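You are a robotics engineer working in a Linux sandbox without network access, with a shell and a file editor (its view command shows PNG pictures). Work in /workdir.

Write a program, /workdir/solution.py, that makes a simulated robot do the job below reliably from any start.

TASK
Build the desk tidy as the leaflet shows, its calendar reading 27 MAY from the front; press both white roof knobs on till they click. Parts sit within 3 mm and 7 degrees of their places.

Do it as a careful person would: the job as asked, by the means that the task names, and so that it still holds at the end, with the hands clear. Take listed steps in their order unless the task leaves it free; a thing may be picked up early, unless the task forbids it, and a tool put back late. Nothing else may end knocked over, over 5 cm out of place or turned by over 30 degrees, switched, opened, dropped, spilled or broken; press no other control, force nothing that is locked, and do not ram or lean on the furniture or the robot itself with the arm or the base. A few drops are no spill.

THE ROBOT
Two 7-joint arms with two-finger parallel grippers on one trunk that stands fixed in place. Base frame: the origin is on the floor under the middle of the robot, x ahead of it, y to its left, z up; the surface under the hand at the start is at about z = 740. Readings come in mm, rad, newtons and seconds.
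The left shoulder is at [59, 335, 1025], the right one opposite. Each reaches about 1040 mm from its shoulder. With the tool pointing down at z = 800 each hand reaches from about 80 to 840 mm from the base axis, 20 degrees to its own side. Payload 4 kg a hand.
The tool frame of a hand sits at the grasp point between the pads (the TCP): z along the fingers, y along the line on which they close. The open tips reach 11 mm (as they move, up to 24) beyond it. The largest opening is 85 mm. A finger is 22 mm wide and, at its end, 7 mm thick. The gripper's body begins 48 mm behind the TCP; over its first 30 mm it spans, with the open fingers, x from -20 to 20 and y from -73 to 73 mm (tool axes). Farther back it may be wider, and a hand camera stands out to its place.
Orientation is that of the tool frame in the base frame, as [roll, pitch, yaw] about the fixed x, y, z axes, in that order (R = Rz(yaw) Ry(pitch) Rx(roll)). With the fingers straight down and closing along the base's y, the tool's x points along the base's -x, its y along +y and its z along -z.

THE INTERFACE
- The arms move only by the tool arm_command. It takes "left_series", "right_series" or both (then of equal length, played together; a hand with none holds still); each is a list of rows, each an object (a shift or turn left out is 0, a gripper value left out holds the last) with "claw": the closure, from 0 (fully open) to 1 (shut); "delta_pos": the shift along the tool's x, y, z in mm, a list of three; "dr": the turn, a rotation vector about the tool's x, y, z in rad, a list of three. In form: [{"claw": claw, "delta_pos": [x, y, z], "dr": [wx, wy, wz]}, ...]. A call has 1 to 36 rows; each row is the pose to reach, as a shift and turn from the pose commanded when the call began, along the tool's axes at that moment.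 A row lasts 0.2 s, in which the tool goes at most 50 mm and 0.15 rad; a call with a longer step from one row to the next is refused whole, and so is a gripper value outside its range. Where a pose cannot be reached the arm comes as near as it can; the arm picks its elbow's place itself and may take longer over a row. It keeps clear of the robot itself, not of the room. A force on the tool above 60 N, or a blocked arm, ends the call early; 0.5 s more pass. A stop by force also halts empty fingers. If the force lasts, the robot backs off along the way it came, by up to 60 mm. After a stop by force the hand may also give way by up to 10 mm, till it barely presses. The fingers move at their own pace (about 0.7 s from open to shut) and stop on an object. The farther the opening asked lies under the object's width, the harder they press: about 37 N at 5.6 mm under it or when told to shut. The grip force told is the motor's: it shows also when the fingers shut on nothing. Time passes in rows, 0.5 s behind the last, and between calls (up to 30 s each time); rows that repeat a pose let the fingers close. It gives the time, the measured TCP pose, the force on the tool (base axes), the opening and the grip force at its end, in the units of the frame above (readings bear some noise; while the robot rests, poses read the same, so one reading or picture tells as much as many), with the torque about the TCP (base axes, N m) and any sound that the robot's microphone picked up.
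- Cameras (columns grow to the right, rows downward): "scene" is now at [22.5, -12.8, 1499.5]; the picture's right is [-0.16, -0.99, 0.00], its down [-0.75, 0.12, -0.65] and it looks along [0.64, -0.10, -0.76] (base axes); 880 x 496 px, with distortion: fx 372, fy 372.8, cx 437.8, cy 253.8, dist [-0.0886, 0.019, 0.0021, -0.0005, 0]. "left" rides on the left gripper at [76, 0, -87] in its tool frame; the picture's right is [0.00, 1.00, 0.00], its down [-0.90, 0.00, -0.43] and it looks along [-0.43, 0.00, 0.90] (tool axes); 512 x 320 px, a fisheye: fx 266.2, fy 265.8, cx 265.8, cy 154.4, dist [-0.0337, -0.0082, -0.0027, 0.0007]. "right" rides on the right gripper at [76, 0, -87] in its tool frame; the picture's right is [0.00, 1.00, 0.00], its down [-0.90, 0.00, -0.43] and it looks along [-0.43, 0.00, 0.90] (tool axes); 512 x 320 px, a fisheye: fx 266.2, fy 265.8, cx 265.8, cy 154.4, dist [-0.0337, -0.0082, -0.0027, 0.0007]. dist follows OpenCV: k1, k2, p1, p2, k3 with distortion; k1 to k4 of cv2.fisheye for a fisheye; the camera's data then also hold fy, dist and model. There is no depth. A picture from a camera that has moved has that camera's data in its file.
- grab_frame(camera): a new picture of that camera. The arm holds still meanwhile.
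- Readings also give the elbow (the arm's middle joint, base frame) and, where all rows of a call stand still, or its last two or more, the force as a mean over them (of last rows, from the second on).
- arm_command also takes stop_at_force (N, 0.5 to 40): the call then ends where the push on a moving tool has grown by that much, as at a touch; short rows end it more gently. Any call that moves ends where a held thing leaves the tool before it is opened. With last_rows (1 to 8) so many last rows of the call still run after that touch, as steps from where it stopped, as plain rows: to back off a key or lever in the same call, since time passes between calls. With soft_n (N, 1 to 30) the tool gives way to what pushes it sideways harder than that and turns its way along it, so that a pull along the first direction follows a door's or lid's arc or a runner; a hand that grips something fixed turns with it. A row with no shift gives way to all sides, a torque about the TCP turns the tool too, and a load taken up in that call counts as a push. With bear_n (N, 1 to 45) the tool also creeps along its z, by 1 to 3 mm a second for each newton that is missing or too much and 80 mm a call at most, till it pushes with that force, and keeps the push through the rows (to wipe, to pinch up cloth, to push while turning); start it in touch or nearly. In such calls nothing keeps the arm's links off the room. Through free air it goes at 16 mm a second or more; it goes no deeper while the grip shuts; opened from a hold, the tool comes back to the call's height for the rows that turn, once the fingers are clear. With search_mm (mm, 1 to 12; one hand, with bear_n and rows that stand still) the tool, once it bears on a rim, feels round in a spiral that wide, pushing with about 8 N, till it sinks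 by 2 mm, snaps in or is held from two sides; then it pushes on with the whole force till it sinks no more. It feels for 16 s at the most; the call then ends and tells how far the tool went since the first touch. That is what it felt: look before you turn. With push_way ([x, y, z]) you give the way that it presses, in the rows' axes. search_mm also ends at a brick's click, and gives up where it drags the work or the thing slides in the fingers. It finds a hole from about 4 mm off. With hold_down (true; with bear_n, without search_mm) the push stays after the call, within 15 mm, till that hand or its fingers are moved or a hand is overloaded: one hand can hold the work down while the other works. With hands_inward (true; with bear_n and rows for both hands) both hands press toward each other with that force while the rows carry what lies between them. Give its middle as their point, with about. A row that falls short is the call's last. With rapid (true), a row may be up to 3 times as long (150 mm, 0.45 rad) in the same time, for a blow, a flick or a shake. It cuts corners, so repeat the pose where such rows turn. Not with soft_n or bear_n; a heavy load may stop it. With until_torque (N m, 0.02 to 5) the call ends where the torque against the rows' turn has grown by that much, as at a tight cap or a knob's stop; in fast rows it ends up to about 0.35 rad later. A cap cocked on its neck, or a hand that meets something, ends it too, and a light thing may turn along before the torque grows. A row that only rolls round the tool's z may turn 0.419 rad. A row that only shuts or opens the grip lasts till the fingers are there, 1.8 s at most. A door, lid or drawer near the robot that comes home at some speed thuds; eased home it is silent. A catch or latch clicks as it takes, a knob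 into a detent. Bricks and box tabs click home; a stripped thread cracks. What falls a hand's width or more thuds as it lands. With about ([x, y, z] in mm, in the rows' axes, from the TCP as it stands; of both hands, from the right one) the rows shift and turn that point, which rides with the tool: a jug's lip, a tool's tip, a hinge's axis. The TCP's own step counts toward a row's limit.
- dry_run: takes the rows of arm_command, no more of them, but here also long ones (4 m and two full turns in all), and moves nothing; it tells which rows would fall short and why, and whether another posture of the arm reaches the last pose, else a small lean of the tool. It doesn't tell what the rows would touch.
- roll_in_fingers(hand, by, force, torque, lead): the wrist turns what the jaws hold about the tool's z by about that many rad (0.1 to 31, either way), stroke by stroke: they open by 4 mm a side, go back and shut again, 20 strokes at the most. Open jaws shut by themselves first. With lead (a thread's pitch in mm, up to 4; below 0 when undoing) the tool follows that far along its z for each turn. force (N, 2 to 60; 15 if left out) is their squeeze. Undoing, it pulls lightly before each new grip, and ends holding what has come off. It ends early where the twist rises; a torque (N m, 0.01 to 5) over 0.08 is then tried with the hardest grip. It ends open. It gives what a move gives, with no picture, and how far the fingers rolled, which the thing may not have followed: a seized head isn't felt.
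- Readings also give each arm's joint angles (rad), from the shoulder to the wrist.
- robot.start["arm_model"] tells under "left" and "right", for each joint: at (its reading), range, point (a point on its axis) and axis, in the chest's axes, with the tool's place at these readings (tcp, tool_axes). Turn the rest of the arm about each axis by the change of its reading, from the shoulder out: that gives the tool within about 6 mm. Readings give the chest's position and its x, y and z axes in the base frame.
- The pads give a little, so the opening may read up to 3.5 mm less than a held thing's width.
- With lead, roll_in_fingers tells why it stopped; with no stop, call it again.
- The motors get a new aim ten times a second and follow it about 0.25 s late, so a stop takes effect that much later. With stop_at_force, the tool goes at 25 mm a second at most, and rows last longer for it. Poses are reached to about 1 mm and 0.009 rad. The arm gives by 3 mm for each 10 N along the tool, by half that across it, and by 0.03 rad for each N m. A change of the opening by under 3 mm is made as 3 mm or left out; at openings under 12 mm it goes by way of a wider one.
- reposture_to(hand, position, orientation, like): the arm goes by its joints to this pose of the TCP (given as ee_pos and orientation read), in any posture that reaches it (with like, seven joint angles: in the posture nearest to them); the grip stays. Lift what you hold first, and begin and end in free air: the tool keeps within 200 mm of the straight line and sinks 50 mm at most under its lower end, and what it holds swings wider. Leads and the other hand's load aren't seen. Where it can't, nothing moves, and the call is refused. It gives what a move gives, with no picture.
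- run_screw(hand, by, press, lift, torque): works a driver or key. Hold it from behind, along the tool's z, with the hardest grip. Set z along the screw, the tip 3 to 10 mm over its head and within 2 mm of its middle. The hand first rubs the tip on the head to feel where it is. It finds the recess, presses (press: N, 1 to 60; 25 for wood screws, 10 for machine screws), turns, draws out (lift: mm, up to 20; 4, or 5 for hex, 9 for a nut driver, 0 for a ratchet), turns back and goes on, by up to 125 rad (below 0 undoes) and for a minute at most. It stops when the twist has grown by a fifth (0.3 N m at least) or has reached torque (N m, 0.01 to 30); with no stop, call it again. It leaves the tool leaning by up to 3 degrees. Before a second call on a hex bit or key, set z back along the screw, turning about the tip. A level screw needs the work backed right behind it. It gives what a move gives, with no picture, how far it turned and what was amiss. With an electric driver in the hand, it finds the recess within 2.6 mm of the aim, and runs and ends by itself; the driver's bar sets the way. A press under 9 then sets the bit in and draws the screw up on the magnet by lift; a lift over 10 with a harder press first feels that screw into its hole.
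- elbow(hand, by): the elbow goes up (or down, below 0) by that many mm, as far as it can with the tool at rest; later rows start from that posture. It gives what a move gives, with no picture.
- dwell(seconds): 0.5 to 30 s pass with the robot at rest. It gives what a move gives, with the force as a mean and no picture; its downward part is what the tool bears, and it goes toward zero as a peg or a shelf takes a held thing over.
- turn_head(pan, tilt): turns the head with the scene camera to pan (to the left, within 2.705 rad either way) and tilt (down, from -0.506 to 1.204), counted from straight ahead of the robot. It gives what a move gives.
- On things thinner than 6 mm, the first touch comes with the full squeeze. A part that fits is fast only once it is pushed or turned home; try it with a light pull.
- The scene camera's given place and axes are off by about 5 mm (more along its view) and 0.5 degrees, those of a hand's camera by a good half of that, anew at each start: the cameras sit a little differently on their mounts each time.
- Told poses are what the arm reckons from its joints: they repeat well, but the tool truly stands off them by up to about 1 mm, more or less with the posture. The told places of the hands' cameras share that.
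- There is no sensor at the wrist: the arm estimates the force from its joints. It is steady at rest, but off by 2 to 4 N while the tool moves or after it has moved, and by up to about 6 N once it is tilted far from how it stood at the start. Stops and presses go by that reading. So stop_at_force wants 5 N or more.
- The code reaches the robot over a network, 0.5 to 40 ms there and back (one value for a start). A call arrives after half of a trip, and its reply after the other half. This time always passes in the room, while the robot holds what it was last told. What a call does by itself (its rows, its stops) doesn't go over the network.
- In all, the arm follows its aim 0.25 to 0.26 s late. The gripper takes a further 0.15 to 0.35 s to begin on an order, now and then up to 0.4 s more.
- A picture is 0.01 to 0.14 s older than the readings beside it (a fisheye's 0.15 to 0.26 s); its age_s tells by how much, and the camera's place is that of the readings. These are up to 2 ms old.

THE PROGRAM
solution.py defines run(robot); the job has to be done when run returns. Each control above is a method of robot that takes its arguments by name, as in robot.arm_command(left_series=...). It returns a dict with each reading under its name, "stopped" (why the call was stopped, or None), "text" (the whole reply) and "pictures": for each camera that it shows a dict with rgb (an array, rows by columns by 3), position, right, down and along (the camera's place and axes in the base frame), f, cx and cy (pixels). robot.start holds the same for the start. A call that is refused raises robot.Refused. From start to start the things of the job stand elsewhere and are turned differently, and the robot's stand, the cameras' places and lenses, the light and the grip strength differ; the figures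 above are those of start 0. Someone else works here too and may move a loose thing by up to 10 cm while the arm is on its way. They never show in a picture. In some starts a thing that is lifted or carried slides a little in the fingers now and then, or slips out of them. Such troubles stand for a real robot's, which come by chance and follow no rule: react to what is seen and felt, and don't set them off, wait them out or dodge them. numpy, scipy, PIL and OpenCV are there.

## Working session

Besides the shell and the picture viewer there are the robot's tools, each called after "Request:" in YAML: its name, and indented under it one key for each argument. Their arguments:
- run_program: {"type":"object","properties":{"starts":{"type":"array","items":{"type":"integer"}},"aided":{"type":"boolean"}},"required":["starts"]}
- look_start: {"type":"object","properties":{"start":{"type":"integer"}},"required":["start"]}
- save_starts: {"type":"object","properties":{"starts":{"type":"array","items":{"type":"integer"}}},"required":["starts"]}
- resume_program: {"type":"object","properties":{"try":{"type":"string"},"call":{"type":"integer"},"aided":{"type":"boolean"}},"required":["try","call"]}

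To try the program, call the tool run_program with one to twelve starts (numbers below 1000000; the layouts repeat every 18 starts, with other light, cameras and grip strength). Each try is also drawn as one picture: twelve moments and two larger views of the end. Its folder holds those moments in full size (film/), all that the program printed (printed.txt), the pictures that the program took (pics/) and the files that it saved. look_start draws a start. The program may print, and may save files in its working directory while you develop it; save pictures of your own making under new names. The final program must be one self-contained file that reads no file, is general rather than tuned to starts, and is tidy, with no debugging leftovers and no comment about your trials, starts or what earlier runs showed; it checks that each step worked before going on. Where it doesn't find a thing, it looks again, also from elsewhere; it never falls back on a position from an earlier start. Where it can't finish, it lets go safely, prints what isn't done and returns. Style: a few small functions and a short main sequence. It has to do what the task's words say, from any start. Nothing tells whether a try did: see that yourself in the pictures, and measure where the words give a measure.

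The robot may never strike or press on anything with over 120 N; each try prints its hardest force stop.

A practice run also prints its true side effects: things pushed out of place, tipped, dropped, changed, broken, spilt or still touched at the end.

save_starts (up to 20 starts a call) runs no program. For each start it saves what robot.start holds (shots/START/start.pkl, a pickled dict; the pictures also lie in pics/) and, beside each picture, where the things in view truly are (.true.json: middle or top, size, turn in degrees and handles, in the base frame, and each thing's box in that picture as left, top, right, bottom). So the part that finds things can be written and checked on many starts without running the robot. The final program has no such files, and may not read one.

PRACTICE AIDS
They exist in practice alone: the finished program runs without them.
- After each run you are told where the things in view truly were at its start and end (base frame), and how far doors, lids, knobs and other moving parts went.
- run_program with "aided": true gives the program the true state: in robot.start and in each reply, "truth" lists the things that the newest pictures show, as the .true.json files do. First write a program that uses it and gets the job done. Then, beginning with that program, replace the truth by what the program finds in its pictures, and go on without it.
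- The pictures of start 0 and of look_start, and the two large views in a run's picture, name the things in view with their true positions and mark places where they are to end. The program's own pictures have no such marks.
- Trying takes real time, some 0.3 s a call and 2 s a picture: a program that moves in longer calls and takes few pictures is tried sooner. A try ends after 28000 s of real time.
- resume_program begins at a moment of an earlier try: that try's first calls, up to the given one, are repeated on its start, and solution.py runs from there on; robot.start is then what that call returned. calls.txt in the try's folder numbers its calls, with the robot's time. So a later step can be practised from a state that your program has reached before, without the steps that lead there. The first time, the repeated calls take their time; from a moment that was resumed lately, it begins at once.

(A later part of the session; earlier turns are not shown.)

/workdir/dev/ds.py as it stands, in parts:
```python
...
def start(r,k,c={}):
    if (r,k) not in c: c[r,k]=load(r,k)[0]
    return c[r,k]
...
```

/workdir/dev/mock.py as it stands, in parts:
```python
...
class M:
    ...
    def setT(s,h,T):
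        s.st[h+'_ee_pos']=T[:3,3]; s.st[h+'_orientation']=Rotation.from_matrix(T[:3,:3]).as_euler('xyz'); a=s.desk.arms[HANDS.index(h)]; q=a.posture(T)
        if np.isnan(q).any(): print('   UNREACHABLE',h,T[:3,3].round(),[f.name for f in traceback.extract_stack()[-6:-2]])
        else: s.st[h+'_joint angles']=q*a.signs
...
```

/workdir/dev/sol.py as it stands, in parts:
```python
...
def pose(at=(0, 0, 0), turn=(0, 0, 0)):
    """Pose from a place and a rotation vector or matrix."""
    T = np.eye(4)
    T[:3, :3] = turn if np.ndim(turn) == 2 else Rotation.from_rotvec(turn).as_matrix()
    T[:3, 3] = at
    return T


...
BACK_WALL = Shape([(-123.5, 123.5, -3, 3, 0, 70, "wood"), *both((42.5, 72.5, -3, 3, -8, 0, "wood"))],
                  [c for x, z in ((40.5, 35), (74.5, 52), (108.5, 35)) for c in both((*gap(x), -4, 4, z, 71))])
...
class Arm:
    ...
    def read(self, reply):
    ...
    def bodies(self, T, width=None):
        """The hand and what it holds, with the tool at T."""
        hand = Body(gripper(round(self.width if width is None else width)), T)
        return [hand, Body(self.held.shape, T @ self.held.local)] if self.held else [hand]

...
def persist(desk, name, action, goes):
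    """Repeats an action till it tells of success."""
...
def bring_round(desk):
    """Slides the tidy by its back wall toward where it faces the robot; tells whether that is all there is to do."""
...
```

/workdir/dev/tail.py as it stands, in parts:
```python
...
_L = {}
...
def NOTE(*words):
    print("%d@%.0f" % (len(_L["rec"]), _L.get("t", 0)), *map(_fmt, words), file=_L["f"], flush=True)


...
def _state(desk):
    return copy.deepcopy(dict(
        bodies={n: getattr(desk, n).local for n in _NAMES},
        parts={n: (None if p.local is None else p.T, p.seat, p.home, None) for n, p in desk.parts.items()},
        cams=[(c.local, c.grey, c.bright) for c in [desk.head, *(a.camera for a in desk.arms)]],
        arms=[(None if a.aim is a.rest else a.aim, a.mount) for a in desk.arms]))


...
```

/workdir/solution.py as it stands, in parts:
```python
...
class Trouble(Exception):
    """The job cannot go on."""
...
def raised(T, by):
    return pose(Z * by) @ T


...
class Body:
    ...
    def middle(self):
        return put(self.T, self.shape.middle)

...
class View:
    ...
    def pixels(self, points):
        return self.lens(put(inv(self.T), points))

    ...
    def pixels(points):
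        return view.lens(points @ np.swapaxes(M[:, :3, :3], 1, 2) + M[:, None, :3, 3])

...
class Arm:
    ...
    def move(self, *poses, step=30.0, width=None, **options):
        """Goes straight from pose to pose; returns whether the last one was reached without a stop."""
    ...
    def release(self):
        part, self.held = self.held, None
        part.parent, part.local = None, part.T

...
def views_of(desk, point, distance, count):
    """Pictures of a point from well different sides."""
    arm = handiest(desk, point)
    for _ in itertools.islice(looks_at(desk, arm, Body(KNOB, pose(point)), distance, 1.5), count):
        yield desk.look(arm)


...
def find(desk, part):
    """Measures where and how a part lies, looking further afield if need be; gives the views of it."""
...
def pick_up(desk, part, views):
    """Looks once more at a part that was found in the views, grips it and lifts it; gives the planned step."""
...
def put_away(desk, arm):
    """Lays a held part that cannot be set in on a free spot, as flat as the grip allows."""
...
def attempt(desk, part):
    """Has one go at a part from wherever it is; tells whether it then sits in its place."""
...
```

```bash
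cd /workdir/dev; cat mock.py tail.py resume.py rp.py build.sh lg.sh stats.py
```

```text
# kinematic mock: perfect vision, checks planning and travel
from t10 import *
import sol, traceback
class Refused(Exception): pass
class M:
    Refused=Refused
    def __init__(s,k):
        s.start=R(k).start; s.st=dict(s.start); s.t=0; s.n=0; s.desk=None
    def setT(s,h,T):
        s.st[h+'_ee_pos']=T[:3,3]; s.st[h+'_orientation']=Rotation.from_matrix(T[:3,:3]).as_euler('xyz'); a=s.desk.arms[HANDS.index(h)]; q=a.posture(T)
        if np.isnan(q).any(): print('   UNREACHABLE',h,T[:3,3].round(),[f.name for f in traceback.extract_stack()[-6:-2]])
        else: s.st[h+'_joint angles']=q*a.signs
    def out(s): s.n+=1; return dict(s.st,stopped=None,text='')
    def reposture_to(s,hand,position,orientation,like):
        s.t+=.8+abs(np.array(like)-s.st[hand+'_joint angles']).max()/.32
        s.setT(hand,pose(position,Rotation.from_euler('xyz',orientation).as_matrix())); return s.out()
    def arm_command(s,**kw):
        h=[h for h in HANDS if h+'_series' in kw][0]; rows=kw[h+'_series']; a=s.desk.arms[HANDS.index(h)]; s.t+=.5+.2*len(rows)
        s.setT(h,a.aim@pose(rows[-1]['delta_pos'],rows[-1]['dr']))
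        if 'claw' in rows[-1]: s.st[h+'_grip_width']=85*(1-rows[-1]['claw']) or W[0]; s.t+=.7
        return s.out()
    def dwell(s,seconds): s.t+=seconds; return s.out()
W=[0]; DBG={}
def go(k,lay,verbose):
    m=M(k); d=Desk(m); m.desk=d
    sol.NOTE=lambda *w: print('  ',*[('%.1f'%x if isinstance(x,float) else x) for x in w]) if w[0] in verbose and (w[0]!='plan' or not w[8] or w[4] or max(w[10])>20) else None
    for a in d.arms: d.park(a)
    for n,T in lay.items(): (d.parts[n] if n in d.parts else getattr(d,n)).local=T
    for n in [*RACKED,'back wall']: d.parts[n].home=d.parts[n].T
    Desk.look=lambda s,a: (m.dwell(.5),None)[1]
    def sv(desk,arm):
        w=desk.other(arm)
        if arm.held:
            if w.aim is w.rest: print('   NO WATCHER',arm.held.name)
            elif 'watch' in verbose:
                e=(w.T@w.mount)[:3,3]-arm.held.middle; print('   watch',arm.held.name,'d %.0f'%np.linalg.norm(e),'face %.2f'%abs(unit(e)@arm.T[:3,1]),'up %.2f'%unit(e)[2])
        return []
    sol.side_views=sv
    sol.recognise=sol.settle=sol.read_prints=lambda *a: True
    sol.measure_tidy=lambda *a:[1]; sol.measure_held=lambda *a:None; sol.fit=lambda *a:[1]
    th=sol.take_hold
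    def t(arm,S,T,o,w): W[0]=w; r=th(arm,S,T,o,w); W[0]=0; return r
    sol.take_hold=t
    try:
        for p in d.parts.values():
            t0=time.time(); install(d,p)
            if p.shape is BACK_WALL: bring_round(d)
            if 'time' in verbose: print('  ',p.name,'sim %.0f cpu %.1f'%(m.t,time.time()-t0))
        print(k,'OK sim %.0f calls %d'%(m.t,m.n))
    except Trouble as e: print(k,'FAIL',p.name,e,[f.name+str(f.lineno) for f in traceback.extract_tb(e.__traceback__)][2:]); DBG.update(d=d,e=e)
    sol.take_hold=th
def layout(k):
    L=pickle.load(open(f'/tmp/lay{k}.pkl','rb')); D=data(k); K={p.name:p for p in kit()}
    for n,m in NAMES.items():
        t=truth(D,n)
        if t: L[m]=tpose(t[0],BASE if m=='base' else K[m].shape)
    c=L['cream cube']; L['cream cube']=pose(c[:3,3],Z*(-np.pi/2+(heading(c)+np.pi/4)%(np.pi/2)-np.pi/4))@spin(X,-np.pi/2)
    L['roof'][2,3]=753
    return L
if __name__=='__main__':
    for k in map(int,sys.argv[2:]): go(k,layout(k),sys.argv[1].split(','))


import pickle, time, traceback
np.set_printoptions(precision=2, suppress=True, linewidth=220)
_L = {}


def _fmt(w):
    return "%.2f" % w if isinstance(w, (float, np.floating)) else "(%s)" % ",".join(map(_fmt, w)) if isinstance(w, tuple) else str(w)


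def NOTE(*words):
    print("%d@%.0f" % (len(_L["rec"]), _L.get("t", 0)), *map(_fmt, words), file=_L["f"], flush=True)


class _Rec:
    def __init__(self, robot):
        self.r, self.start, self.Refused = robot, robot.start, robot.Refused

    def __getattr__(self, name):
        def call(**kw):
            try:
                out = getattr(self.r, name)(**kw)
            except self.Refused as e:
                _L["rec"].append((name, kw, str(e)))
                NOTE("REFUSED", name, e)
                raise
            _L["t"] = out.get("time_s", _L.get("t", 0))
            keep = dict(out)
            keep["pictures"] = {k: dict(p, rgb=cv2.imencode(".png", p["rgb"])[1].tobytes()) for k, p in out.get("pictures", {}).items()}
            _L["rec"].append((name, kw, keep))
            extra = [k for k in out if "sound" in k or "heard" in k]
            if extra:
                NOTE("SOUND", [out[k] for k in extra])
            if out.get("stopped") and "stop_at_force" not in kw:
                NOTE("STOPPED", name, out["stopped"])
            return out
        return call


_run, _install = run, install


def install(desk, part):
    NOTE("=====", part.name)
    _L["states"][part.name] = len(_L["rec"]), _state(desk)
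    _install(desk, part)
    if part.name == STOP_AFTER:
        raise Trouble("dev stop")


STOP_AFTER = None
RESUME = None
_NAMES = "table leaflet mat rack stand base".split()


def _state(desk):
    return copy.deepcopy(dict(
        bodies={n: getattr(desk, n).local for n in _NAMES},
        parts={n: (None if p.local is None else p.T, p.seat, p.home, None) for n, p in desk.parts.items()},
        cams=[(c.local, c.grey, c.bright) for c in [desk.head, *(a.camera for a in desk.arms)]],
        arms=[(None if a.aim is a.rest else a.aim, a.mount) for a in desk.arms]))


def _restore(robot, state, start):
    now, robot.start = robot.dwell(seconds=0.5), start
    desk = Desk(robot)
    for n, T in state["bodies"].items():
        getattr(desk, n).local = T
    for n, (T, placed, home, origin) in state["parts"].items():
        p = desk.parts[n]
        placed = p.place if placed is True else None if placed is False else placed
        p.seat, p.home, p.parent = placed, home, None if placed is None else desk.base
        if T is not None:
            p.T = T
    for c, s in zip([desk.head, *(a.camera for a in desk.arms)], state["cams"]):
        c.local, c.grey, c.bright = s
    for a, (aim, mount) in zip(desk.arms, state["arms"]):
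        a.read(now)
        a.aim, a.mount = a.rest if aim is None else aim, mount
    return desk


def experiment(desk):
    build(desk)


def run(robot):
    _L.update(f=open("log.txt", "w"), rec=[], states={})
    t0 = time.time()
    try:
        if RESUME:
            try:
                experiment(_restore(_Rec(robot), *RESUME))
            except Trouble as why:
                NOTE("TROUBLE", why)
        else:
            _run(_Rec(robot))
    except Exception:
        NOTE("CRASH", traceback.format_exc())
        print(traceback.format_exc()[-300:])
    finally:
        NOTE("END real", time.time() - t0)
        pickle.dump((robot.start, _L["rec"]), open("rec.pkl", "wb"))
        pickle.dump((_L["states"], RESUME), open("states.pkl", "wb"))
# resume.py run start "part name" [experiment file]: builds ../solution.py to go on from that part
import sys,pickle,base64,subprocess
from rp import folder,load
r,k,name=int(sys.argv[1]),int(sys.argv[2]),sys.argv[3]
states,old=pickle.load(open(folder(r,k)+'/states.pkl','rb')); n,state=states[name]
start=old[1] if old else load(r,k)[0]
start={a:b for a,b in start.items() if a not in('truth',)}; start['pictures']={c:{a:b for a,b in p.items() if a!='rgb'} for c,p in start['pictures'].items()}
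subprocess.run(['./build.sh','tail.py'])
with open('../solution.py','a') as f:
    f.write('\nimport base64\nRESUME = pickle.loads(base64.b64decode(%r))\n'%base64.b64encode(pickle.dumps((state,start))))
    for x in sys.argv[4:]: f.write(open(x).read())
print('call',n, 'refused before:',sum(isinstance(c[2],str) for c in load(r,k)[1][:n]))
# replay of a recorded run: rp(run, start, upto) -> module, locals of the innermost frames
import sys, pickle, importlib.util, glob, cv2, numpy as np, io, types, os
sys.path.insert(0,'/workdir/dev')
np.set_printoptions(precision=2,suppress=True,linewidth=200)
class Refused(Exception): pass
class Stop(BaseException): pass
def folder(r,k): return f'/workdir/runs/{r:03d}_start{k}'
def load(r,k): return pickle.load(open(folder(r,k)+'/rec.pkl','rb'))
def dec(rep):
    if isinstance(rep,str): return rep
    rep=dict(rep); rep['pictures']={n:dict(p,rgb=cv2.imdecode(np.frombuffer(p['rgb'],np.uint8),1)) for n,p in rep.get('pictures',{}).items()}; return rep
class Replay:
    Refused=Refused
    def __init__(s,r,k,upto):
        s.start,s.rec=load(r,k); s.i=0; s.upto=upto
    def __getattr__(s,name):
        def call(**kw):
            if s.i>=s.upto or s.i>=len(s.rec):
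                f=sys._getframe(1); s.frames={}
                while f: s.frames.setdefault(f.f_code.co_name,dict(f.f_locals)); f=f.f_back
                s.next=(name,kw); raise Stop
            n,k0,rep=s.rec[s.i]; s.i+=1
            assert n==name,(s.i,n,name)
            if isinstance(rep,str): raise Refused(rep)
            return dec(rep)
        return call
def rp(r,k,upto=1e9,own=True,verbose=False):
    spec=importlib.util.spec_from_file_location('runsol',folder(r,k)+'/solution.py' if own else '/workdir/solution.py'); m=importlib.util.module_from_spec(spec); sys.modules['runsol']=m; spec.loader.exec_module(m)
    R=Replay(r,k,upto)
    m.NOTE=lambda *w: print(R.i,*map(m._fmt,w)) if verbose else None
    try: m._run(R)
    except Stop: pass
    return m,R
def module(path,name='runsol'):
    spec=importlib.util.spec_from_file_location(name,path); m=importlib.util.module_from_spec(spec); sys.modules[name]=m; spec.loader.exec_module(m); return m
def at(r,k,name,upto=1e9,own=True,verbose=False):
    """the desk as it was when that part's turn came"""
    m=module(folder(r,k)+'/solution.py' if own else '/workdir/solution.py'); R=Replay(r,k,upto)
    states,old=pickle.load(open(folder(r,k)+'/states.pkl','rb')); n,state=states[name]
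    last=[c[2] for c in R.rec[:n] if not isinstance(c[2],str) and 'left_ee_pos' in c[2]][-1]
    fake=types.SimpleNamespace(dwell=lambda seconds:last)
    d=m._restore(fake,state,old[1] if old else R.start); d.robot=R; R.i=n
    for a in d.arms: a.robot=R
    m.NOTE=lambda *w: print(R.i,*map(m._fmt,w)) if verbose else None
    return m,R,d
def go(m,d,name):
    try: m._install(d,d.parts[name])
    except Stop: pass
    except m.Trouble as e: print('Trouble',e)
def pic(r,k,i,rec={}):
    if (r,k) not in rec: rec[r,k]=load(r,k)[1]
    return list(dec(rec[r,k][i][2])['pictures'].values())[0]
def calls(r,k,a,b,thing='zzz'):
    for i,(n,kw,rep) in list(enumerate(load(r,k)[1]))[a:b]:
        if isinstance(rep,str): print(i,n,'REFUSED',rep,kw); continue
        h=kw.get('hand') or kw.get('camera') or ([x[:-7] for x in kw if x.endswith('_series')] or [''])[0]
        s=''
        if h in('left','right') and h+'_ee_pos' in rep: s='%s %s w%.1f F%s'%(np.array(rep[h+'_ee_pos']),np.degrees(rep[h+'_orientation']).round(1),rep[h+'_grip_width'],np.array(rep[h+'_contact_force']))
        print(i,n,h,len(kw.get(h+'_series',[])) or '',s,(rep.get('stopped') or '')[:14],*[(t['centre'],t['yaw'],t.get('tilt')) for t in rep.get('truth',[]) if thing in t['name']],rep.get('time_s',''))
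if __name__=='__main__':
    calls(*map(int,sys.argv[1:5]),*sys.argv[5:])
#!/bin/bash
# usage: build.sh [extra dev file]
cd /workdir/dev; cat src/*.py > sol.py; cat sol.py $1 > ../solution.py
#!/bin/bash
# lg.sh run start from [to-pattern]
sed -n "/===== $3/,/${4:-END real}/p" /workdir/runs/$(printf %03d $1)_start$2/log.txt | grep -v "${X:- tidy \| shares \| side }" | sed 's/stopped in row \([0-9]*\).*/STOP\1/; s/stopped.*: the held.*/LEFT/; s/  */ /g' | cut -c1-140
import sys,re,glob
r=int(sys.argv[1]); what=sys.argv[2].split(',')
for f in sorted(glob.glob(f'/workdir/runs/{r:03d}_start*/log.txt')):
    part=''; out=[]
    for l in open(f):
        w=l.replace('[',' ').replace(']',' ').split()
        if len(w)<2: continue
        if w[1]=='=====': part=' '.join(w[2:])
        if w[1]=='held' and 'held' in what:
            t=list(map(float,w[-6:]))
            if max(map(abs,t[:2]))>2.5 or abs(t[5])>2.5: out.append(f'{w[0]} {part} held {t[0]:.1f},{t[1]:.1f},{t[5]:.1f}')
        if w[1]=='SITS' and 'sits' in what:
            t=list(map(float,w[-7:]))
            if t[0]<.55 or max(map(abs,t[1:4]))>1.2 or max(map(abs,t[4:]))>2: out.append(f'{w[0]} {part} SITS '+','.join('%.1f'%x for x in t))
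        if w[1]=='lower' and 'lower' in what and float(w[3])>1.6: out.append(f'{w[0]} {part} lower {w[2]} {w[3]}')
        if w[1]=='push' and 'push' in what and max(abs(float(x)) for x in w[2:5])>1.2: out.append(f'{w[0]} {part} push '+','.join(w[2:5]))
        if w[1] in('MISHAP','BAD','SOUND','missed','CRASH','SHORT') and 'bad' in what: out.append(f'{w[0]} {part} '+' '.join(w[1:9]))
    print(f.split('/')[-2][4:],'; '.join(out))
```

```bash
cd /workdir/dev; cat t10.py; python3 - <<'E'
import re
s=open('mock.py').read()
s=s.replace("""    sol.measure_tidy=lambda *a:[1]; sol.measure_held=lambda *a:None; sol.fit=lambda *a:[1]
""","""    sol.measure_tidy=lambda *a:1; sol.measure_held=lambda *a:None; sol.fit=lambda *a:[np.ones(30)]
    sol.search=lambda view,bodies,starts,*a:[(1,bodies[0].T)]
""")
s=s.replace("if p.shape is BACK_WALL: bring_round(d)","if p.shape is BACK_WALL: persist(d,'base',lambda:bring_round(d),5)")
s=s.replace("s.setT(h,a.aim@pose(rows[-1]['delta_pos'],rows[-1]['dr']))","s.setT(h,a.aim@pose(rows[-1]['delta_pos'],rows[-1].get('dr',(0,0,0))))")
open('mock.py','w').write(s)
E
./build.sh tail.py; ls /tmp/lay*.pkl | wc -l; time python3 mock.py plan,handover,travel,MISHAP,viewpoint,watcher,dragging 0 1 2>&1 | tail -50
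```

```text
from tv import *
import sol
class R:
    def __init__(s,k): s.start=pickle.load(open(f'/workdir/shots/{k}/start.pkl','rb'))
NAMES={'desk tidy base':'base','tidy back wall':'back wall','little drawer':'drawer','calendar shelf':'shelf','green month bar':'green bar','blue month bar':'blue bar','white month bar':'white bar','pink date cube':'pink cube','cream date cube':'cream cube'}
if __name__=='__main__':
  ims=[]
  for k in KS:
    t0=time.time(); D=data(k); d=Desk(R(k)); v=mk(D['scene'][0],d.head); v.own=[a.bodies(a.rest)[0] for a in d.arms]
    ok=find_furniture(d,v); find_loose(d,v)
    print(k,ok,d.table.T[:2,3].round(),twist(d.head.T)[:3].round(),'leaf',(d.leaflet.T[:2,3]-d.table.T[:2,3]).round(),round(heading(d.leaflet.T)/DEG),'rack',(d.parts['left end wall'].middle-truth(D,'end wall')[0]['centre'])[:2].round(),end=' ')
    for n,m in NAMES.items():
        b=d.base if m=='base' else d.parts[m]; t=truth(D,n)
        if t: print(m[:4],'none' if b.local is None else '%.0f,%.0f'%(np.linalg.norm(b.middle[:2]-t[0]['centre'][:2]),(heading(b.T)/DEG-t[0]['yaw']+45)%90-45),end='; ')
    print([d.parts[n].middle[:2].round().tolist() if d.parts[n].local is not None else None for n in ('roof','cream cube','left knob','right knob')],'%.0fs'%(time.time()-t0))
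    ims.append(draw(v,d.things()+[d.table],s=2)[300:750,350:1550])
    pickle.dump({n:b.local for n,b in [*d.parts.items(),*((n,getattr(d,n)) for n in 'table leaflet mat rack stand base'.split())]},open(f'/tmp/lay{k}.pkl','wb'))
  for i in range(3): save(f'/tmp/a{i}.png',grid(ims[4*i:4*i+4],1) if 0 else grid([im[:,200:1100] for im in ims[4*i:4*i+4]],2))
11
   plan back wall right slack -15.0 w 6 final True tilts [30. 30.]
   dragging right 14 14 -27.8
   handover -1.2 [480. 232. 910.] [ 0.    0.71 -0.71] [-0.   -0.71 -0.71]
   plan cream cube right slack 0.0 w 36.0 final False tilts [0. 0.]
   plan roof right slack -15.0 w 58 final True tilts [30. 30.]
   travel left 3 9.2 18
   travel left 3 11.6 18
   NO WATCHER left knob
   plan right knob right slack 0.0 w 16.7 final True tilts [30. 30.]
   NO WATCHER right knob
0 OK sim 1151 calls 661
   dragging left 12 12 -23.8
   plan shelf right slack 0.0 w 5.9 final False tilts [20. 20.]
   plan white bar right slack 0.0 w 72.0 final False tilts [20. 20.]
   handover -0.8 [ 384. -236.  910.] [-0.36  0.79 -0.5 ] [-0.35 -0.61 -0.71]
   plan cream cube right slack 0.0 w 36.0 final False tilts [0. 0.]
   NO WATCHER left knob
   NO WATCHER right knob
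1 OK sim 1207 calls 679
real	1m28.922s
user	1m27.351s
sys	0m1.520s
```

```bash
cd /workdir/dev; cat > x2.py <<'E'


def build(desk):
    P = desk.parts
    drop = int(desk.robot.start["left_ee_pos"][0] * 10) % 2
    for name in ["back wall", "left tall wall", "right tall wall", "roof", "left knob", *["right knob"] * (not drop), "flower"]:
        try:
            _install_few(desk, P[name])
        except Trouble as why:
            NOTE("TROUBLE", why)
            if "knob" not in name and name != "flower":
                raise
        if name == "back wall":
            persist(desk, "base", lambda: bring_round(desk), 5)
    for k in range(2 * drop):
        part = P["right knob"]
        NOTE("===== drop", k)
        for arm in desk.arms:
            if arm.held:
                put_away(desk, arm)
        try:
            step = pick_up(desk, part, find(desk, part))
            arm = step.arm
            arm.move(raised(arm.aim, 10 + 60 * k))
            arm.release()
            part.local, part.lost_at = None, part.middle
            NOTE("dropping at", part.lost_at)
            arm.move(pose([-60, 30 * arm.side, 20]) @ arm.aim, step=10, width=40)
        except Mishap as why:
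            NOTE("MISHAP", why)
        find(desk, part)
        NOTE("found at", part.middle)
        for view in views_of(desk, part.middle, 130, 4):
            NOTE("closeup", view.pixels(part.middle[None])[0])


def _install_few(desk, part):
    NOTE("=====", part.name)
    _L["states"][part.name] = len(_L["rec"]), _state(desk)
    if not persist(desk, part.name, lambda: attempt(desk, part), 2 if part.on == "roof" else 6):
        raise Trouble(f"the {part.name} would not go in its place")
E
cat tail.py x2.py > /tmp/tl.py; ./build.sh /tmp/tl.py; python3 -c "import ast;ast.parse(open('../solution.py').read())"
```

```text
(no output)
```

Request:
run_program:
  starts: [18,19,20,21,22,23,24,25,26,27]
  aided: true

```text
start 18: the program ran to its end; ended at 832 s after 471 calls; force stops 0; side effects: none; picture: runs/015_start18/film.png
truly, at the start (base frame, mm): desk tidy base middle [582.0, -36.0, 746.0], turned 154.0 degrees; tidy back wall middle [788.0, -48.0, 783.0], turned -88.0 degrees; tall inner wall middle [735.0, 291.0, 798.0], turned -78.0 degrees; tall inner wall middle [762.0, 167.0, 798.0], turned -78.0 degrees; end wall middle [716.0, 380.0, 783.0], turned -78.0 degrees; end wall middle [744.0, 251.0, 783.0], turned -78.0 degrees; front panel middle [632.0, 330.0, 779.0], turned 102.0 degrees; front panel middle [654.0, 232.0, 779.0], turned -78.0 degrees; pen divider middle [753.0, 208.0, 779.0], turned -78.0 degrees; pen divider middle [725.0, 337.0, 779.0], turned -78.0 degrees; little drawer middle [474.0, -411.0, 752.0], turned 178.0 degrees; calendar shelf middle [436.0, -309.0, 757.0], turned 172.0 degrees; green month bar middle [495.0, -209.0, 746.0], turned -139.0 degrees; blue month bar middle [776.0, -400.0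, 752.0], turned -6.0 degrees; white month bar middle [749.0, -456.0, 752.0], turned -179.0 degrees; pink date cube middle [616.0, -178.0, 758.0], turned -104.0 degrees
truly, at the end (base frame, mm): desk tidy base middle [486.0, 6.0, 746.0], turned -95.0 degrees; tidy back wall middle [510.0, 4.0, 784.0], turned -95.0 degrees; tall inner wall middle [488.0, 44.0, 799.0], turned -95.0 degrees; tall inner wall middle [482.0, -31.0, 799.0], turned -95.0 degrees; end wall middle [716.0, 380.0, 783.0], turned -78.0 degrees; end wall middle [744.0, 251.0, 783.0], turned -78.0 degrees; front panel middle [632.0, 330.0, 779.0], turned 102.0 degrees; front panel middle [654.0, 232.0, 779.0], turned -78.0 degrees; pen divider middle [753.0, 208.0, 779.0], turned -78.0 degrees; pen divider middle [725.0, 337.0, 779.0], turned -78.0 degrees; little drawer middle [474.0, -411.0, 752.0], turned 178.0 degrees; calendar shelf middle [436.0, -309.0, 757.0], turned 172.0 degrees; green month bar middle [495.0, -209.0, 746.0], turned -139.0 degrees; blue month bar middle [776.0, -400.0, 752.0], turned -6.0 degrees; white month bar middle [744.0, -440.0, 752.0], turned -149.0 degrees; pink date cube middle [616.0, -178.0, 758.0], turned -104.0 degrees
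roof: the fingers missed it
right knob: the right arm was stopped
right knob: the fingers missed it

start 19: the program ran to its end; ended at 427 s after 245 calls; force stops 0; side effects: tidy roof is still touched; picture: runs/015_start19/film.png
truly, at the start (base frame, mm): desk tidy base middle [472.0, -4.0, 746.0], turned 5.0 degrees; tidy back wall middle [668.0, -60.0, 783.0], turned -87.0 degrees; tall inner wall middle [601.0, 281.0, 798.0], turned -91.0 degrees; tall inner wall middle [599.0, 155.0, 798.0], turned -91.0 degrees; end wall middle [603.0, 372.0, 783.0], turned -91.0 degrees; end wall middle [601.0, 240.0, 783.0], turned -91.0 degrees; front panel middle [511.0, 343.0, 779.0], turned 89.0 degrees; front panel middle [509.0, 243.0, 779.0], turned -91.0 degrees; pen divider middle [600.0, 196.0, 779.0], turned -91.0 degrees; pen divider middle [602.0, 328.0, 779.0], turned -91.0 degrees; little drawer middle [752.0, -423.0, 756.0], turned -97.0 degrees; calendar shelf middle [323.0, -364.0, 757.0], turned -10.0 degrees; green month bar middle [544.0, -146.0, 746.0], turned 51.0 degrees; blue month bar middle [439.0, -180.0, 746.0], turned -75.0 degrees; white month bar middle [859.0, -222.0, 746.0], turned 101.0 degrees; pink date cube middle [655.0, -575.0, 758.0], turned -48.0 degrees
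truly, at the end (base frame, mm): desk tidy base middle [400.0, 21.0, 746.0], turned -83.0 degrees; tidy back wall middle [424.0, 24.0, 784.0], turned 97.0 degrees; tall inner wall middle [395.0, 59.0, 799.0], turned -83.0 degrees; tall inner wall middle [404.0, -16.0, 799.0], turned -83.0 degrees; end wall middle [603.0, 372.0, 783.0], turned -91.0 degrees; end wall middle [601.0, 240.0, 783.0], turned -91.0 degrees; front panel middle [510.0, 343.0, 779.0], turned 89.0 degrees; front panel middle [509.0, 243.0, 779.0], turned -91.0 degrees; pen divider middle [600.0, 196.0, 779.0], turned -91.0 degrees; pen divider middle [602.0, 328.0, 779.0], turned -91.0 degrees; little drawer middle [752.0, -423.0, 756.0], turned -97.0 degrees; calendar shelf middle [323.0, -364.0, 757.0], turned -10.0 degrees; green month bar middle [544.0, -146.0, 746.0], turned 51.0 degrees; blue month bar middle [439.0, -180.0, 746.0], turned -75.0 degrees; white month bar middle [859.0, -222.0, 746.0], turned 101.0 degrees; pink date cube middle [655.0, -575.0, 758.0], turned -48.0 degrees
roof: it slipped out of the fingers
roof: the fingers missed it
  r = _umath_linalg.det(a, signature=signature)
~~^^^^^^^^^^^^^^^^^^^^^^^^
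    raise LinAlgError("SVD did not converge")
numpy.linalg.LinAlgError: SVD did not converge

start 20: the program ran to its end; ended at 1487 s after 726 calls; force stops 0; side effects: none; picture: runs/015_start20/film.png
truly, at the start (base frame, mm): desk tidy base middle [695.0, -43.0, 746.0], turned -89.0 degrees; tidy back wall middle [790.0, 13.0, 783.0], turned -91.0 degrees; tall inner wall middle [683.0, 283.0, 798.0], turned -93.0 degrees; tall inner wall middle [677.0, 157.0, 798.0], turned -93.0 degrees; end wall middle [687.0, 374.0, 783.0], turned -93.0 degrees; end wall middle [681.0, 242.0, 783.0], turned -93.0 degrees; front panel middle [593.0, 347.0, 779.0], turned 87.0 degrees; front panel middle [589.0, 247.0, 779.0], turned -93.0 degrees; pen divider middle [679.0, 198.0, 779.0], turned -93.0 degrees; pen divider middle [685.0, 330.0, 779.0], turned -93.0 degrees; little drawer middle [514.0, -97.0, 752.0], turned -12.0 degrees; calendar shelf middle [475.0, -279.0, 757.0], turned 91.0 degrees; green month bar middle [817.0, -557.0, 746.0], turned 126.0 degrees; blue month bar middle [458.0, 51.0, 746.0], turned -124.0 degrees; white month bar middle [518.0, -518.0, 746.0], turned -154.0 degrees; pink date cube middle [667.0, -332.0, 764.0], turned -174.0 degrees
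truly, at the end (base frame, mm): desk tidy base middle [624.0, -30.0, 746.0], turned -89.0 degrees; tidy back wall middle [483.0, 59.0, 803.0], turned -148.0 degrees; tall inner wall middle [492.0, 118.0, 778.0], turned -151.0 degrees; tall inner wall middle [439.0, 57.0, 778.0], turned -147.0 degrees; end wall middle [687.0, 374.0, 783.0], turned -93.0 degrees; end wall middle [681.0, 242.0, 783.0], turned -93.0 degrees; front panel middle [593.0, 347.0, 779.0], turned 87.0 degrees; front panel middle [585.0, 248.0, 779.0], turned -93.0 degrees; pen divider middle [679.0, 198.0, 779.0], turned -93.0 degrees; pen divider middle [685.0, 330.0, 779.0], turned -93.0 degrees; little drawer middle [514.0, -97.0, 752.0], turned -12.0 degrees; calendar shelf middle [475.0, -279.0, 757.0], turned 91.0 degrees; green month bar middle [817.0, -557.0, 746.0], turned 126.0 degrees; blue month bar middle [420.0, 52.0, 746.0], turned 131.0 degrees; white month bar middle [518.0, -518.0, 746.0], turned -154.0 degrees; pink date cube middle [667.0, -332.0, 764.0], turned -174.0 degrees
roof: the fingers missed it
left knob: the right arm was stopped
left knob: the tidy is no longer where it was; trying again
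left knob: the tidy is no longer where it was; trying again
left knob: the tidy is no longer where it was
right knob: the tidy is no longer where it was; trying again
right knob: the tidy is no longer where it was; trying again
right knob: the tidy is no longer where it was
right knob: the tidy is no longer where it was; trying again
right knob: the tidy is no longer where it was; trying again
right knob: the tidy is no longer where it was

start 21: the program ran to its end; ended at 3604 s after 1499 calls; force stops 0; side effects: none; picture: runs/015_start21/film.png
truly, at the start (base frame, mm): desk tidy base middle [602.0, 74.0, 746.0], turned -90.0 degrees; tidy back wall middle [716.0, 80.0, 783.0], turned -95.0 degrees; tall inner wall middle [567.0, 413.0, 798.0], turned -81.0 degrees; tall inner wall middle [587.0, 289.0, 798.0], turned -81.0 degrees; end wall middle [552.0, 503.0, 783.0], turned -81.0 degrees; end wall middle [573.0, 373.0, 783.0], turned -81.0 degrees; front panel middle [466.0, 457.0, 779.0], turned 99.0 degrees; front panel middle [482.0, 359.0, 779.0], turned -81.0 degrees; pen divider middle [581.0, 329.0, 779.0], turned -81.0 degrees; pen divider middle [559.0, 459.0, 779.0], turned -81.0 degrees; little drawer middle [672.0, -153.0, 758.0], turned 175.0 degrees; calendar shelf middle [412.0, -374.0, 757.0], turned 108.0 degrees; green month bar middle [557.0, -418.0, 746.0], turned -64.0 degrees; blue month bar middle [429.0, 63.0, 746.0], turned -2.0 degrees; white month bar middle [328.0, -173.0, 746.0], turned 72.0 degrees; pink date cube middle [622.0, -324.0, 764.0], turned 151.0 degrees
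truly, at the end (base frame, mm): desk tidy base middle [543.0, 78.0, 746.0], turned -89.0 degrees; tidy back wall middle [574.0, 82.0, 792.0], turned -78.0 degrees; tall inner wall middle [542.0, 114.0, 807.0], turned -77.0 degrees; tall inner wall middle [558.0, 41.0, 807.0], turned -79.0 degrees; end wall middle [552.0, 503.0, 783.0], turned -81.0 degrees; end wall middle [573.0, 373.0, 783.0], turned -81.0 degrees; front panel middle [466.0, 457.0, 779.0], turned 99.0 degrees; front panel middle [483.0, 359.0, 779.0], turned -81.0 degrees; pen divider middle [581.0, 329.0, 779.0], turned -81.0 degrees; pen divider middle [559.0, 460.0, 779.0], turned -81.0 degrees; little drawer middle [672.0, -153.0, 758.0], turned 175.0 degrees; calendar shelf middle [412.0, -374.0, 757.0], turned 108.0 degrees; green month bar middle [557.0, -418.0, 746.0], turned -64.0 degrees; blue month bar middle [429.0, 63.0, 746.0], turned -2.0 degrees; white month bar middle [328.0, -173.0, 746.0], turned 72.0 degrees; pink date cube middle [622.0, -324.0, 764.0], turned 151.0 degrees
flower: the tidy is no longer where it was; trying again
Stopped: the right knob is not to be found
Not done: left end wall, right end wall, left front panel, right front panel, left divider, right divider, drawer, shelf, green bar, blue bar, white bar, pink cube, cream cube, left knob, right knob

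start 22: the program ran to its end; ended at 1485 s after 753 calls; force stops 0; side effects: none; picture: runs/015_start22/film.png
truly, at the start (base frame, mm): desk tidy base middle [624.0, 13.0, 746.0], turned -81.0 degrees; tidy back wall middle [786.0, 60.0, 783.0], turned -78.0 degrees; tall inner wall middle [744.0, 372.0, 798.0], turned -84.0 degrees; tall inner wall middle [759.0, 246.0, 798.0], turned -84.0 degrees; end wall middle [734.0, 462.0, 783.0], turned -84.0 degrees; end wall middle [749.0, 331.0, 783.0], turned -84.0 degrees; front panel middle [646.0, 421.0, 779.0], turned 96.0 degrees; front panel middle [658.0, 322.0, 779.0], turned -84.0 degrees; pen divider middle [754.0, 287.0, 779.0], turned -84.0 degrees; pen divider middle [739.0, 418.0, 779.0], turned -84.0 degrees; little drawer middle [458.0, 14.0, 752.0], turned -85.0 degrees; calendar shelf middle [861.0, -344.0, 761.0], turned 125.0 degrees; green month bar middle [720.0, -215.0, 752.0], turned -112.0 degrees; blue month bar middle [571.0, -247.0, 752.0], turned -152.0 degrees; white month bar middle [689.0, -387.0, 752.0], turned 116.0 degrees; pink date cube middle [777.0, -490.0, 758.0], turned -145.0 degrees
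truly, at the end (base frame, mm): desk tidy base middle [577.0, 33.0, 746.0], turned -92.0 degrees; tidy back wall middle [602.0, 32.0, 784.0], turned -92.0 degrees; tall inner wall middle [578.0, 70.0, 799.0], turned -93.0 degrees; tall inner wall middle [576.0, -5.0, 799.0], turned -93.0 degrees; end wall middle [734.0, 462.0, 783.0], turned -84.0 degrees; end wall middle [749.0, 331.0, 783.0], turned -84.0 degrees; front panel middle [646.0, 421.0, 779.0], turned 96.0 degrees; front panel middle [657.0, 322.0, 779.0], turned -84.0 degrees; pen divider middle [754.0, 287.0, 779.0], turned -84.0 degrees; pen divider middle [739.0, 418.0, 779.0], turned -84.0 degrees; little drawer middle [458.0, 14.0, 752.0], turned -85.0 degrees; calendar shelf middle [861.0, -344.0, 761.0], turned 125.0 degrees; green month bar middle [720.0, -215.0, 752.0], turned -112.0 degrees; blue month bar middle [571.0, -247.0, 752.0], turned -152.0 degrees; white month bar middle [689.0, -387.0, 752.0], turned 116.0 degrees; pink date cube middle [777.0, -490.0, 758.0], turned -145.0 degrees
roof: the fingers missed it
left knob: there is no way to grip it
left knob: there is no way to grip it
flower: it does not go in; trying again

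start 23: the program ran to its end; ended at 685 s after 396 calls; force stops 0; side effects: none; picture: runs/015_start23/film.png
truly, at the start (base frame, mm): desk tidy base middle [540.0, -95.0, 746.0], turned -130.0 degrees; tidy back wall middle [740.0, -86.0, 783.0], turned -88.0 degrees; tall inner wall middle [695.0, 256.0, 798.0], turned -81.0 degrees; tall inner wall middle [715.0, 131.0, 798.0], turned -81.0 degrees; end wall middle [680.0, 345.0, 783.0], turned -81.0 degrees; end wall middle [701.0, 215.0, 783.0], turned -81.0 degrees; front panel middle [594.0, 300.0, 779.0], turned 99.0 degrees; front panel middle [610.0, 201.0, 779.0], turned -81.0 degrees; pen divider middle [708.0, 172.0, 779.0], turned -81.0 degrees; pen divider middle [687.0, 302.0, 779.0], turned -81.0 degrees; little drawer middle [545.0, -582.0, 752.0], turned -173.0 degrees; calendar shelf middle [667.0, -615.0, 757.0], turned 6.0 degrees; green month bar middle [342.0, -507.0, 746.0], turned -85.0 degrees; blue month bar middle [872.0, -293.0, 746.0], turned 180.0 degrees; white month bar middle [870.0, -524.0, 746.0], turned -17.0 degrees; pink date cube middle [409.0, -395.0, 758.0], turned -95.0 degrees
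truly, at the end (base frame, mm): desk tidy base middle [478.0, -2.0, 746.0], turned -89.0 degrees; tidy back wall middle [502.0, -1.0, 784.0], turned 91.0 degrees; tall inner wall middle [477.0, 36.0, 799.0], turned -89.0 degrees; tall inner wall middle [478.0, -40.0, 799.0], turned -89.0 degrees; end wall middle [680.0, 345.0, 783.0], turned -81.0 degrees; end wall middle [701.0, 215.0, 783.0], turned -81.0 degrees; front panel middle [594.0, 300.0, 779.0], turned 99.0 degrees; front panel middle [610.0, 201.0, 779.0], turned -81.0 degrees; pen divider middle [708.0, 172.0, 779.0], turned -81.0 degrees; pen divider middle [687.0, 302.0, 779.0], turned -81.0 degrees; little drawer middle [545.0, -582.0, 752.0], turned -173.0 degrees; calendar shelf middle [667.0, -615.0, 757.0], turned 6.0 degrees; green month bar middle [342.0, -507.0, 746.0], turned -85.0 degrees; blue month bar middle [872.0, -293.0, 746.0], turned 180.0 degrees; white month bar middle [870.0, -524.0, 746.0], turned -17.0 degrees; pink date cube middle [409.0, -395.0, 758.0], turned -95.0 degrees

start 24: the program ran to its end; ended at 162 s after 58 calls; force stops 0; side effects: none; picture: runs/015_start24/film.png
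truly, at the start (base frame, mm): desk tidy base middle [576.0, -10.0, 746.0], turned -167.0 degrees; tidy back wall middle [822.0, 30.0, 783.0], turned -84.0 degrees; tall inner wall middle [720.0, 350.0, 798.0], turned -120.0 degrees; tall inner wall middle [657.0, 240.0, 798.0], turned -120.0 degrees; end wall middle [766.0, 428.0, 783.0], turned -120.0 degrees; end wall middle [700.0, 314.0, 783.0], turned -120.0 degrees; front panel middle [670.0, 447.0, 779.0], turned 60.0 degrees; front panel middle [620.0, 361.0, 779.0], turned -120.0 degrees; pen divider middle [678.0, 276.0, 779.0], turned -120.0 degrees; pen divider middle [744.0, 390.0, 779.0], turned -120.0 degrees; little drawer middle [953.0, -306.0, 752.0], turned 175.0 degrees; calendar shelf middle [831.0, -474.0, 757.0], turned 97.0 degrees; green month bar middle [487.0, -294.0, 746.0], turned -14.0 degrees; blue month bar middle [742.0, 7.0, 746.0], turned -94.0 degrees; white month bar middle [556.0, -471.0, 746.0], turned 170.0 degrees; pink date cube middle [664.0, -184.0, 764.0], turned 108.0 degrees
truly, at the end (base frame, mm): desk tidy base middle [576.0, -10.0, 746.0], turned -167.0 degrees; tidy back wall middle [827.0, 25.0, 784.0], turned -91.0 degrees; tall inner wall middle [720.0, 350.0, 798.0], turned -120.0 degrees; tall inner wall middle [657.0, 240.0, 798.0], turned -120.0 degrees; end wall middle [766.0, 428.0, 783.0], turned -120.0 degrees; end wall middle [700.0, 314.0, 783.0], turned -120.0 degrees; front panel middle [670.0, 447.0, 779.0], turned 60.0 degrees; front panel middle [620.0, 361.0, 779.0], turned -120.0 degrees; pen divider middle [678.0, 276.0, 779.0], turned -120.0 degrees; pen divider middle [744.0, 390.0, 779.0], turned -120.0 degrees; little drawer middle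 [953.0, -306.0, 752.0], turned 175.0 degrees; calendar shelf middle [831.0, -474.0, 757.0], turned 97.0 degrees; green month bar middle [487.0, -294.0, 746.0], turned -14.0 degrees; blue month bar middle [742.0, 7.0, 746.0], turned -94.0 degrees; white month bar middle [556.0, -471.0, 746.0], turned 170.0 degrees; pink date cube middle [664.0, -184.0, 764.0], turned 108.0 degrees
Stopped: the base is not to be found
Not done: back wall, left tall wall, right tall wall, left end wall, right end wall, left front panel, right front panel, left divider, right divider, drawer, shelf, green bar, blue bar, white bar, pink cube, cream cube, roof, left knob, right knob, flower

start 25: the program ran to its end; ended at 2034 s after 867 calls; force stops 0; side effects: none; picture: runs/015_start25/film.png
truly, at the start (base frame, mm): desk tidy base middle [479.0, 92.0, 746.0], turned -177.0 degrees; tidy back wall middle [687.0, 47.0, 783.0], turned -93.0 degrees; tall inner wall middle [593.0, 407.0, 798.0], turned -64.0 degrees; tall inner wall middle [648.0, 293.0, 798.0], turned -64.0 degrees; end wall middle [553.0, 488.0, 783.0], turned -64.0 degrees; end wall middle [611.0, 370.0, 783.0], turned -64.0 degrees; front panel middle [484.0, 420.0, 779.0], turned 116.0 degrees; front panel middle [528.0, 330.0, 779.0], turned -64.0 degrees; pen divider middle [630.0, 330.0, 779.0], turned -64.0 degrees; pen divider middle [573.0, 449.0, 779.0], turned -64.0 degrees; little drawer middle [567.0, -213.0, 758.0], turned -82.0 degrees; calendar shelf middle [513.0, -37.0, 757.0], turned -161.0 degrees; green month bar middle [501.0, -469.0, 746.0], turned 113.0 degrees; blue month bar middle [531.0, -137.0, 752.0], turned -1.0 degrees; white month bar middle [725.0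, -264.0, 749.0], turned -4.0 degrees; pink date cube middle [416.0, -337.0, 761.0], turned 34.0 degrees
truly, at the end (base frame, mm): desk tidy base middle [405.0, 67.0, 746.0], turned -97.0 degrees; tidy back wall middle [428.0, 64.0, 784.0], turned -97.0 degrees; tall inner wall middle [408.0, 104.0, 799.0], turned -97.0 degrees; tall inner wall middle [399.0, 29.0, 799.0], turned -97.0 degrees; end wall middle [553.0, 488.0, 783.0], turned -64.0 degrees; end wall middle [611.0, 370.0, 783.0], turned -64.0 degrees; front panel middle [484.0, 420.0, 779.0], turned 116.0 degrees; front panel middle [528.0, 330.0, 779.0], turned -64.0 degrees; pen divider middle [630.0, 330.0, 779.0], turned -64.0 degrees; pen divider middle [573.0, 449.0, 779.0], turned -64.0 degrees; little drawer middle [567.0, -213.0, 758.0], turned -82.0 degrees; calendar shelf middle [513.0, -37.0, 757.0], turned -161.0 degrees; green month bar middle [501.0, -469.0, 746.0], turned 113.0 degrees; blue month bar middle [531.0, -137.0, 752.0], turned -1.0 degrees; white month bar middle [725.0, -264.0, 749.0], turned -4.0 degrees; pink date cube middle [416.0, -337.0, 761.0], turned 34.0 degrees
right knob: the right arm was stopped

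start 26: the program ran to its end; ended at 2821 s after 1184 calls; force stops 0; side effects: none; picture: runs/015_start26/film.png
truly, at the start (base frame, mm): desk tidy base middle [472.0, 38.0, 746.0], turned -138.0 degrees; tidy back wall middle [728.0, 64.0, 783.0], turned -88.0 degrees; tall inner wall middle [572.0, 399.0, 798.0], turned -107.0 degrees; tall inner wall middle [535.0, 278.0, 798.0], turned -107.0 degrees; end wall middle [598.0, 485.0, 783.0], turned -107.0 degrees; end wall middle [560.0, 359.0, 783.0], turned -107.0 degrees; front panel middle [501.0, 483.0, 779.0], turned 73.0 degrees; front panel middle [472.0, 387.0, 779.0], turned -107.0 degrees; pen divider middle [547.0, 317.0, 779.0], turned -107.0 degrees; pen divider middle [586.0, 443.0, 779.0], turned -107.0 degrees; little drawer middle [627.0, -247.0, 758.0], turned -155.0 degrees; calendar shelf middle [498.0, -447.0, 757.0], turned -11.0 degrees; green month bar middle [745.0, -415.0, 746.0], turned 107.0 degrees; blue month bar middle [446.0, -255.0, 746.0], turned -55.0 degrees; white month bar middle [496.0, -327.0, 749.0], turned -156.0 degrees; pink date cube middle [564.0, -124.0, 764.0], turned 33.0 degrees
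truly, at the end (base frame, mm): desk tidy base middle [458.0, 26.0, 746.0], turned -98.0 degrees; tidy back wall middle [482.0, 23.0, 784.0], turned 82.0 degrees; tall inner wall middle [463.0, 63.0, 799.0], turned -98.0 degrees; tall inner wall middle [452.0, -11.0, 799.0], turned -98.0 degrees; end wall middle [598.0, 485.0, 783.0], turned -107.0 degrees; end wall middle [560.0, 359.0, 783.0], turned -107.0 degrees; front panel middle [501.0, 483.0, 779.0], turned 73.0 degrees; front panel middle [472.0, 387.0, 779.0], turned -107.0 degrees; pen divider middle [547.0, 317.0, 779.0], turned -107.0 degrees; pen divider middle [586.0, 443.0, 779.0], turned -107.0 degrees; little drawer middle [627.0, -247.0, 758.0], turned -155.0 degrees; calendar shelf middle [498.0, -447.0, 757.0], turned -11.0 degrees; green month bar middle [745.0, -415.0, 746.0], turned 107.0 degrees; blue month bar middle [446.0, -255.0, 746.0], turned -55.0 degrees; white month bar middle [496.0, -327.0, 749.0], turned -156.0 degrees; pink date cube middle [564.0, -124.0, 764.0], turned 33.0 degrees
left knob: the right arm was stopped
right knob: the left arm was stopped

start 27: the program ran to its end; ended at 1713 s after 817 calls; force stops 1, the hardest at 60 N; side effects: none; picture: runs/015_start27/film.png
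truly, at the start (base frame, mm): desk tidy base middle [551.0, 13.0, 746.0], turned -90.0 degrees; tidy back wall middle [662.0, -5.0, 783.0], turned -95.0 degrees; tall inner wall middle [661.0, 347.0, 798.0], turned -86.0 degrees; tall inner wall middle [669.0, 221.0, 798.0], turned -86.0 degrees; end wall middle [655.0, 438.0, 783.0], turned -86.0 degrees; end wall middle [663.0, 306.0, 783.0], turned -86.0 degrees; front panel middle [565.0, 401.0, 779.0], turned 94.0 degrees; front panel middle [571.0, 301.0, 779.0], turned -86.0 degrees; pen divider middle [666.0, 262.0, 779.0], turned -86.0 degrees; pen divider middle [657.0, 394.0, 779.0], turned -86.0 degrees; little drawer middle [373.0, -62.0, 752.0], turned 46.0 degrees; calendar shelf middle [845.0, -238.0, 757.0], turned -82.0 degrees; green month bar middle [404.0, -191.0, 746.0], turned 153.0 degrees; blue month bar middle [429.0, 20.0, 746.0], turned -7.0 degrees; white month bar middle [553.0, -216.0, 752.0], turned 156.0 degrees; pink date cube middle [685.0, -477.0, 758.0], turned -95.0 degrees
truly, at the end (base frame, mm): desk tidy base middle [572.0, -20.0, 746.0], turned -90.0 degrees; tidy back wall middle [596.0, -20.0, 784.0], turned -90.0 degrees; tall inner wall middle [512.0, -26.0, 770.0], turned -80.0 degrees; tall inner wall middle [571.0, -58.0, 799.0], turned -89.0 degrees; end wall middle [655.0, 438.0, 783.0], turned -86.0 degrees; end wall middle [663.0, 306.0, 783.0], turned -86.0 degrees; front panel middle [565.0, 401.0, 779.0], turned 94.0 degrees; front panel middle [571.0, 301.0, 779.0], turned -86.0 degrees; pen divider middle [666.0, 262.0, 779.0], turned -86.0 degrees; pen divider middle [657.0, 394.0, 779.0], turned -86.0 degrees; little drawer middle [373.0, -62.0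, 752.0], turned 46.0 degrees; calendar shelf middle [845.0, -238.0, 757.0], turned -82.0 degrees; green month bar middle [404.0, -191.0, 746.0], turned 153.0 degrees; blue month bar middle [428.0, 20.0, 746.0], turned -7.0 degrees; white month bar middle [553.0, -217.0, 752.0], turned 156.0 degrees; pink date cube middle [685.0, -477.0, 758.0], turned -95.0 degrees
left knob: the tidy is no longer where it was; trying again
```

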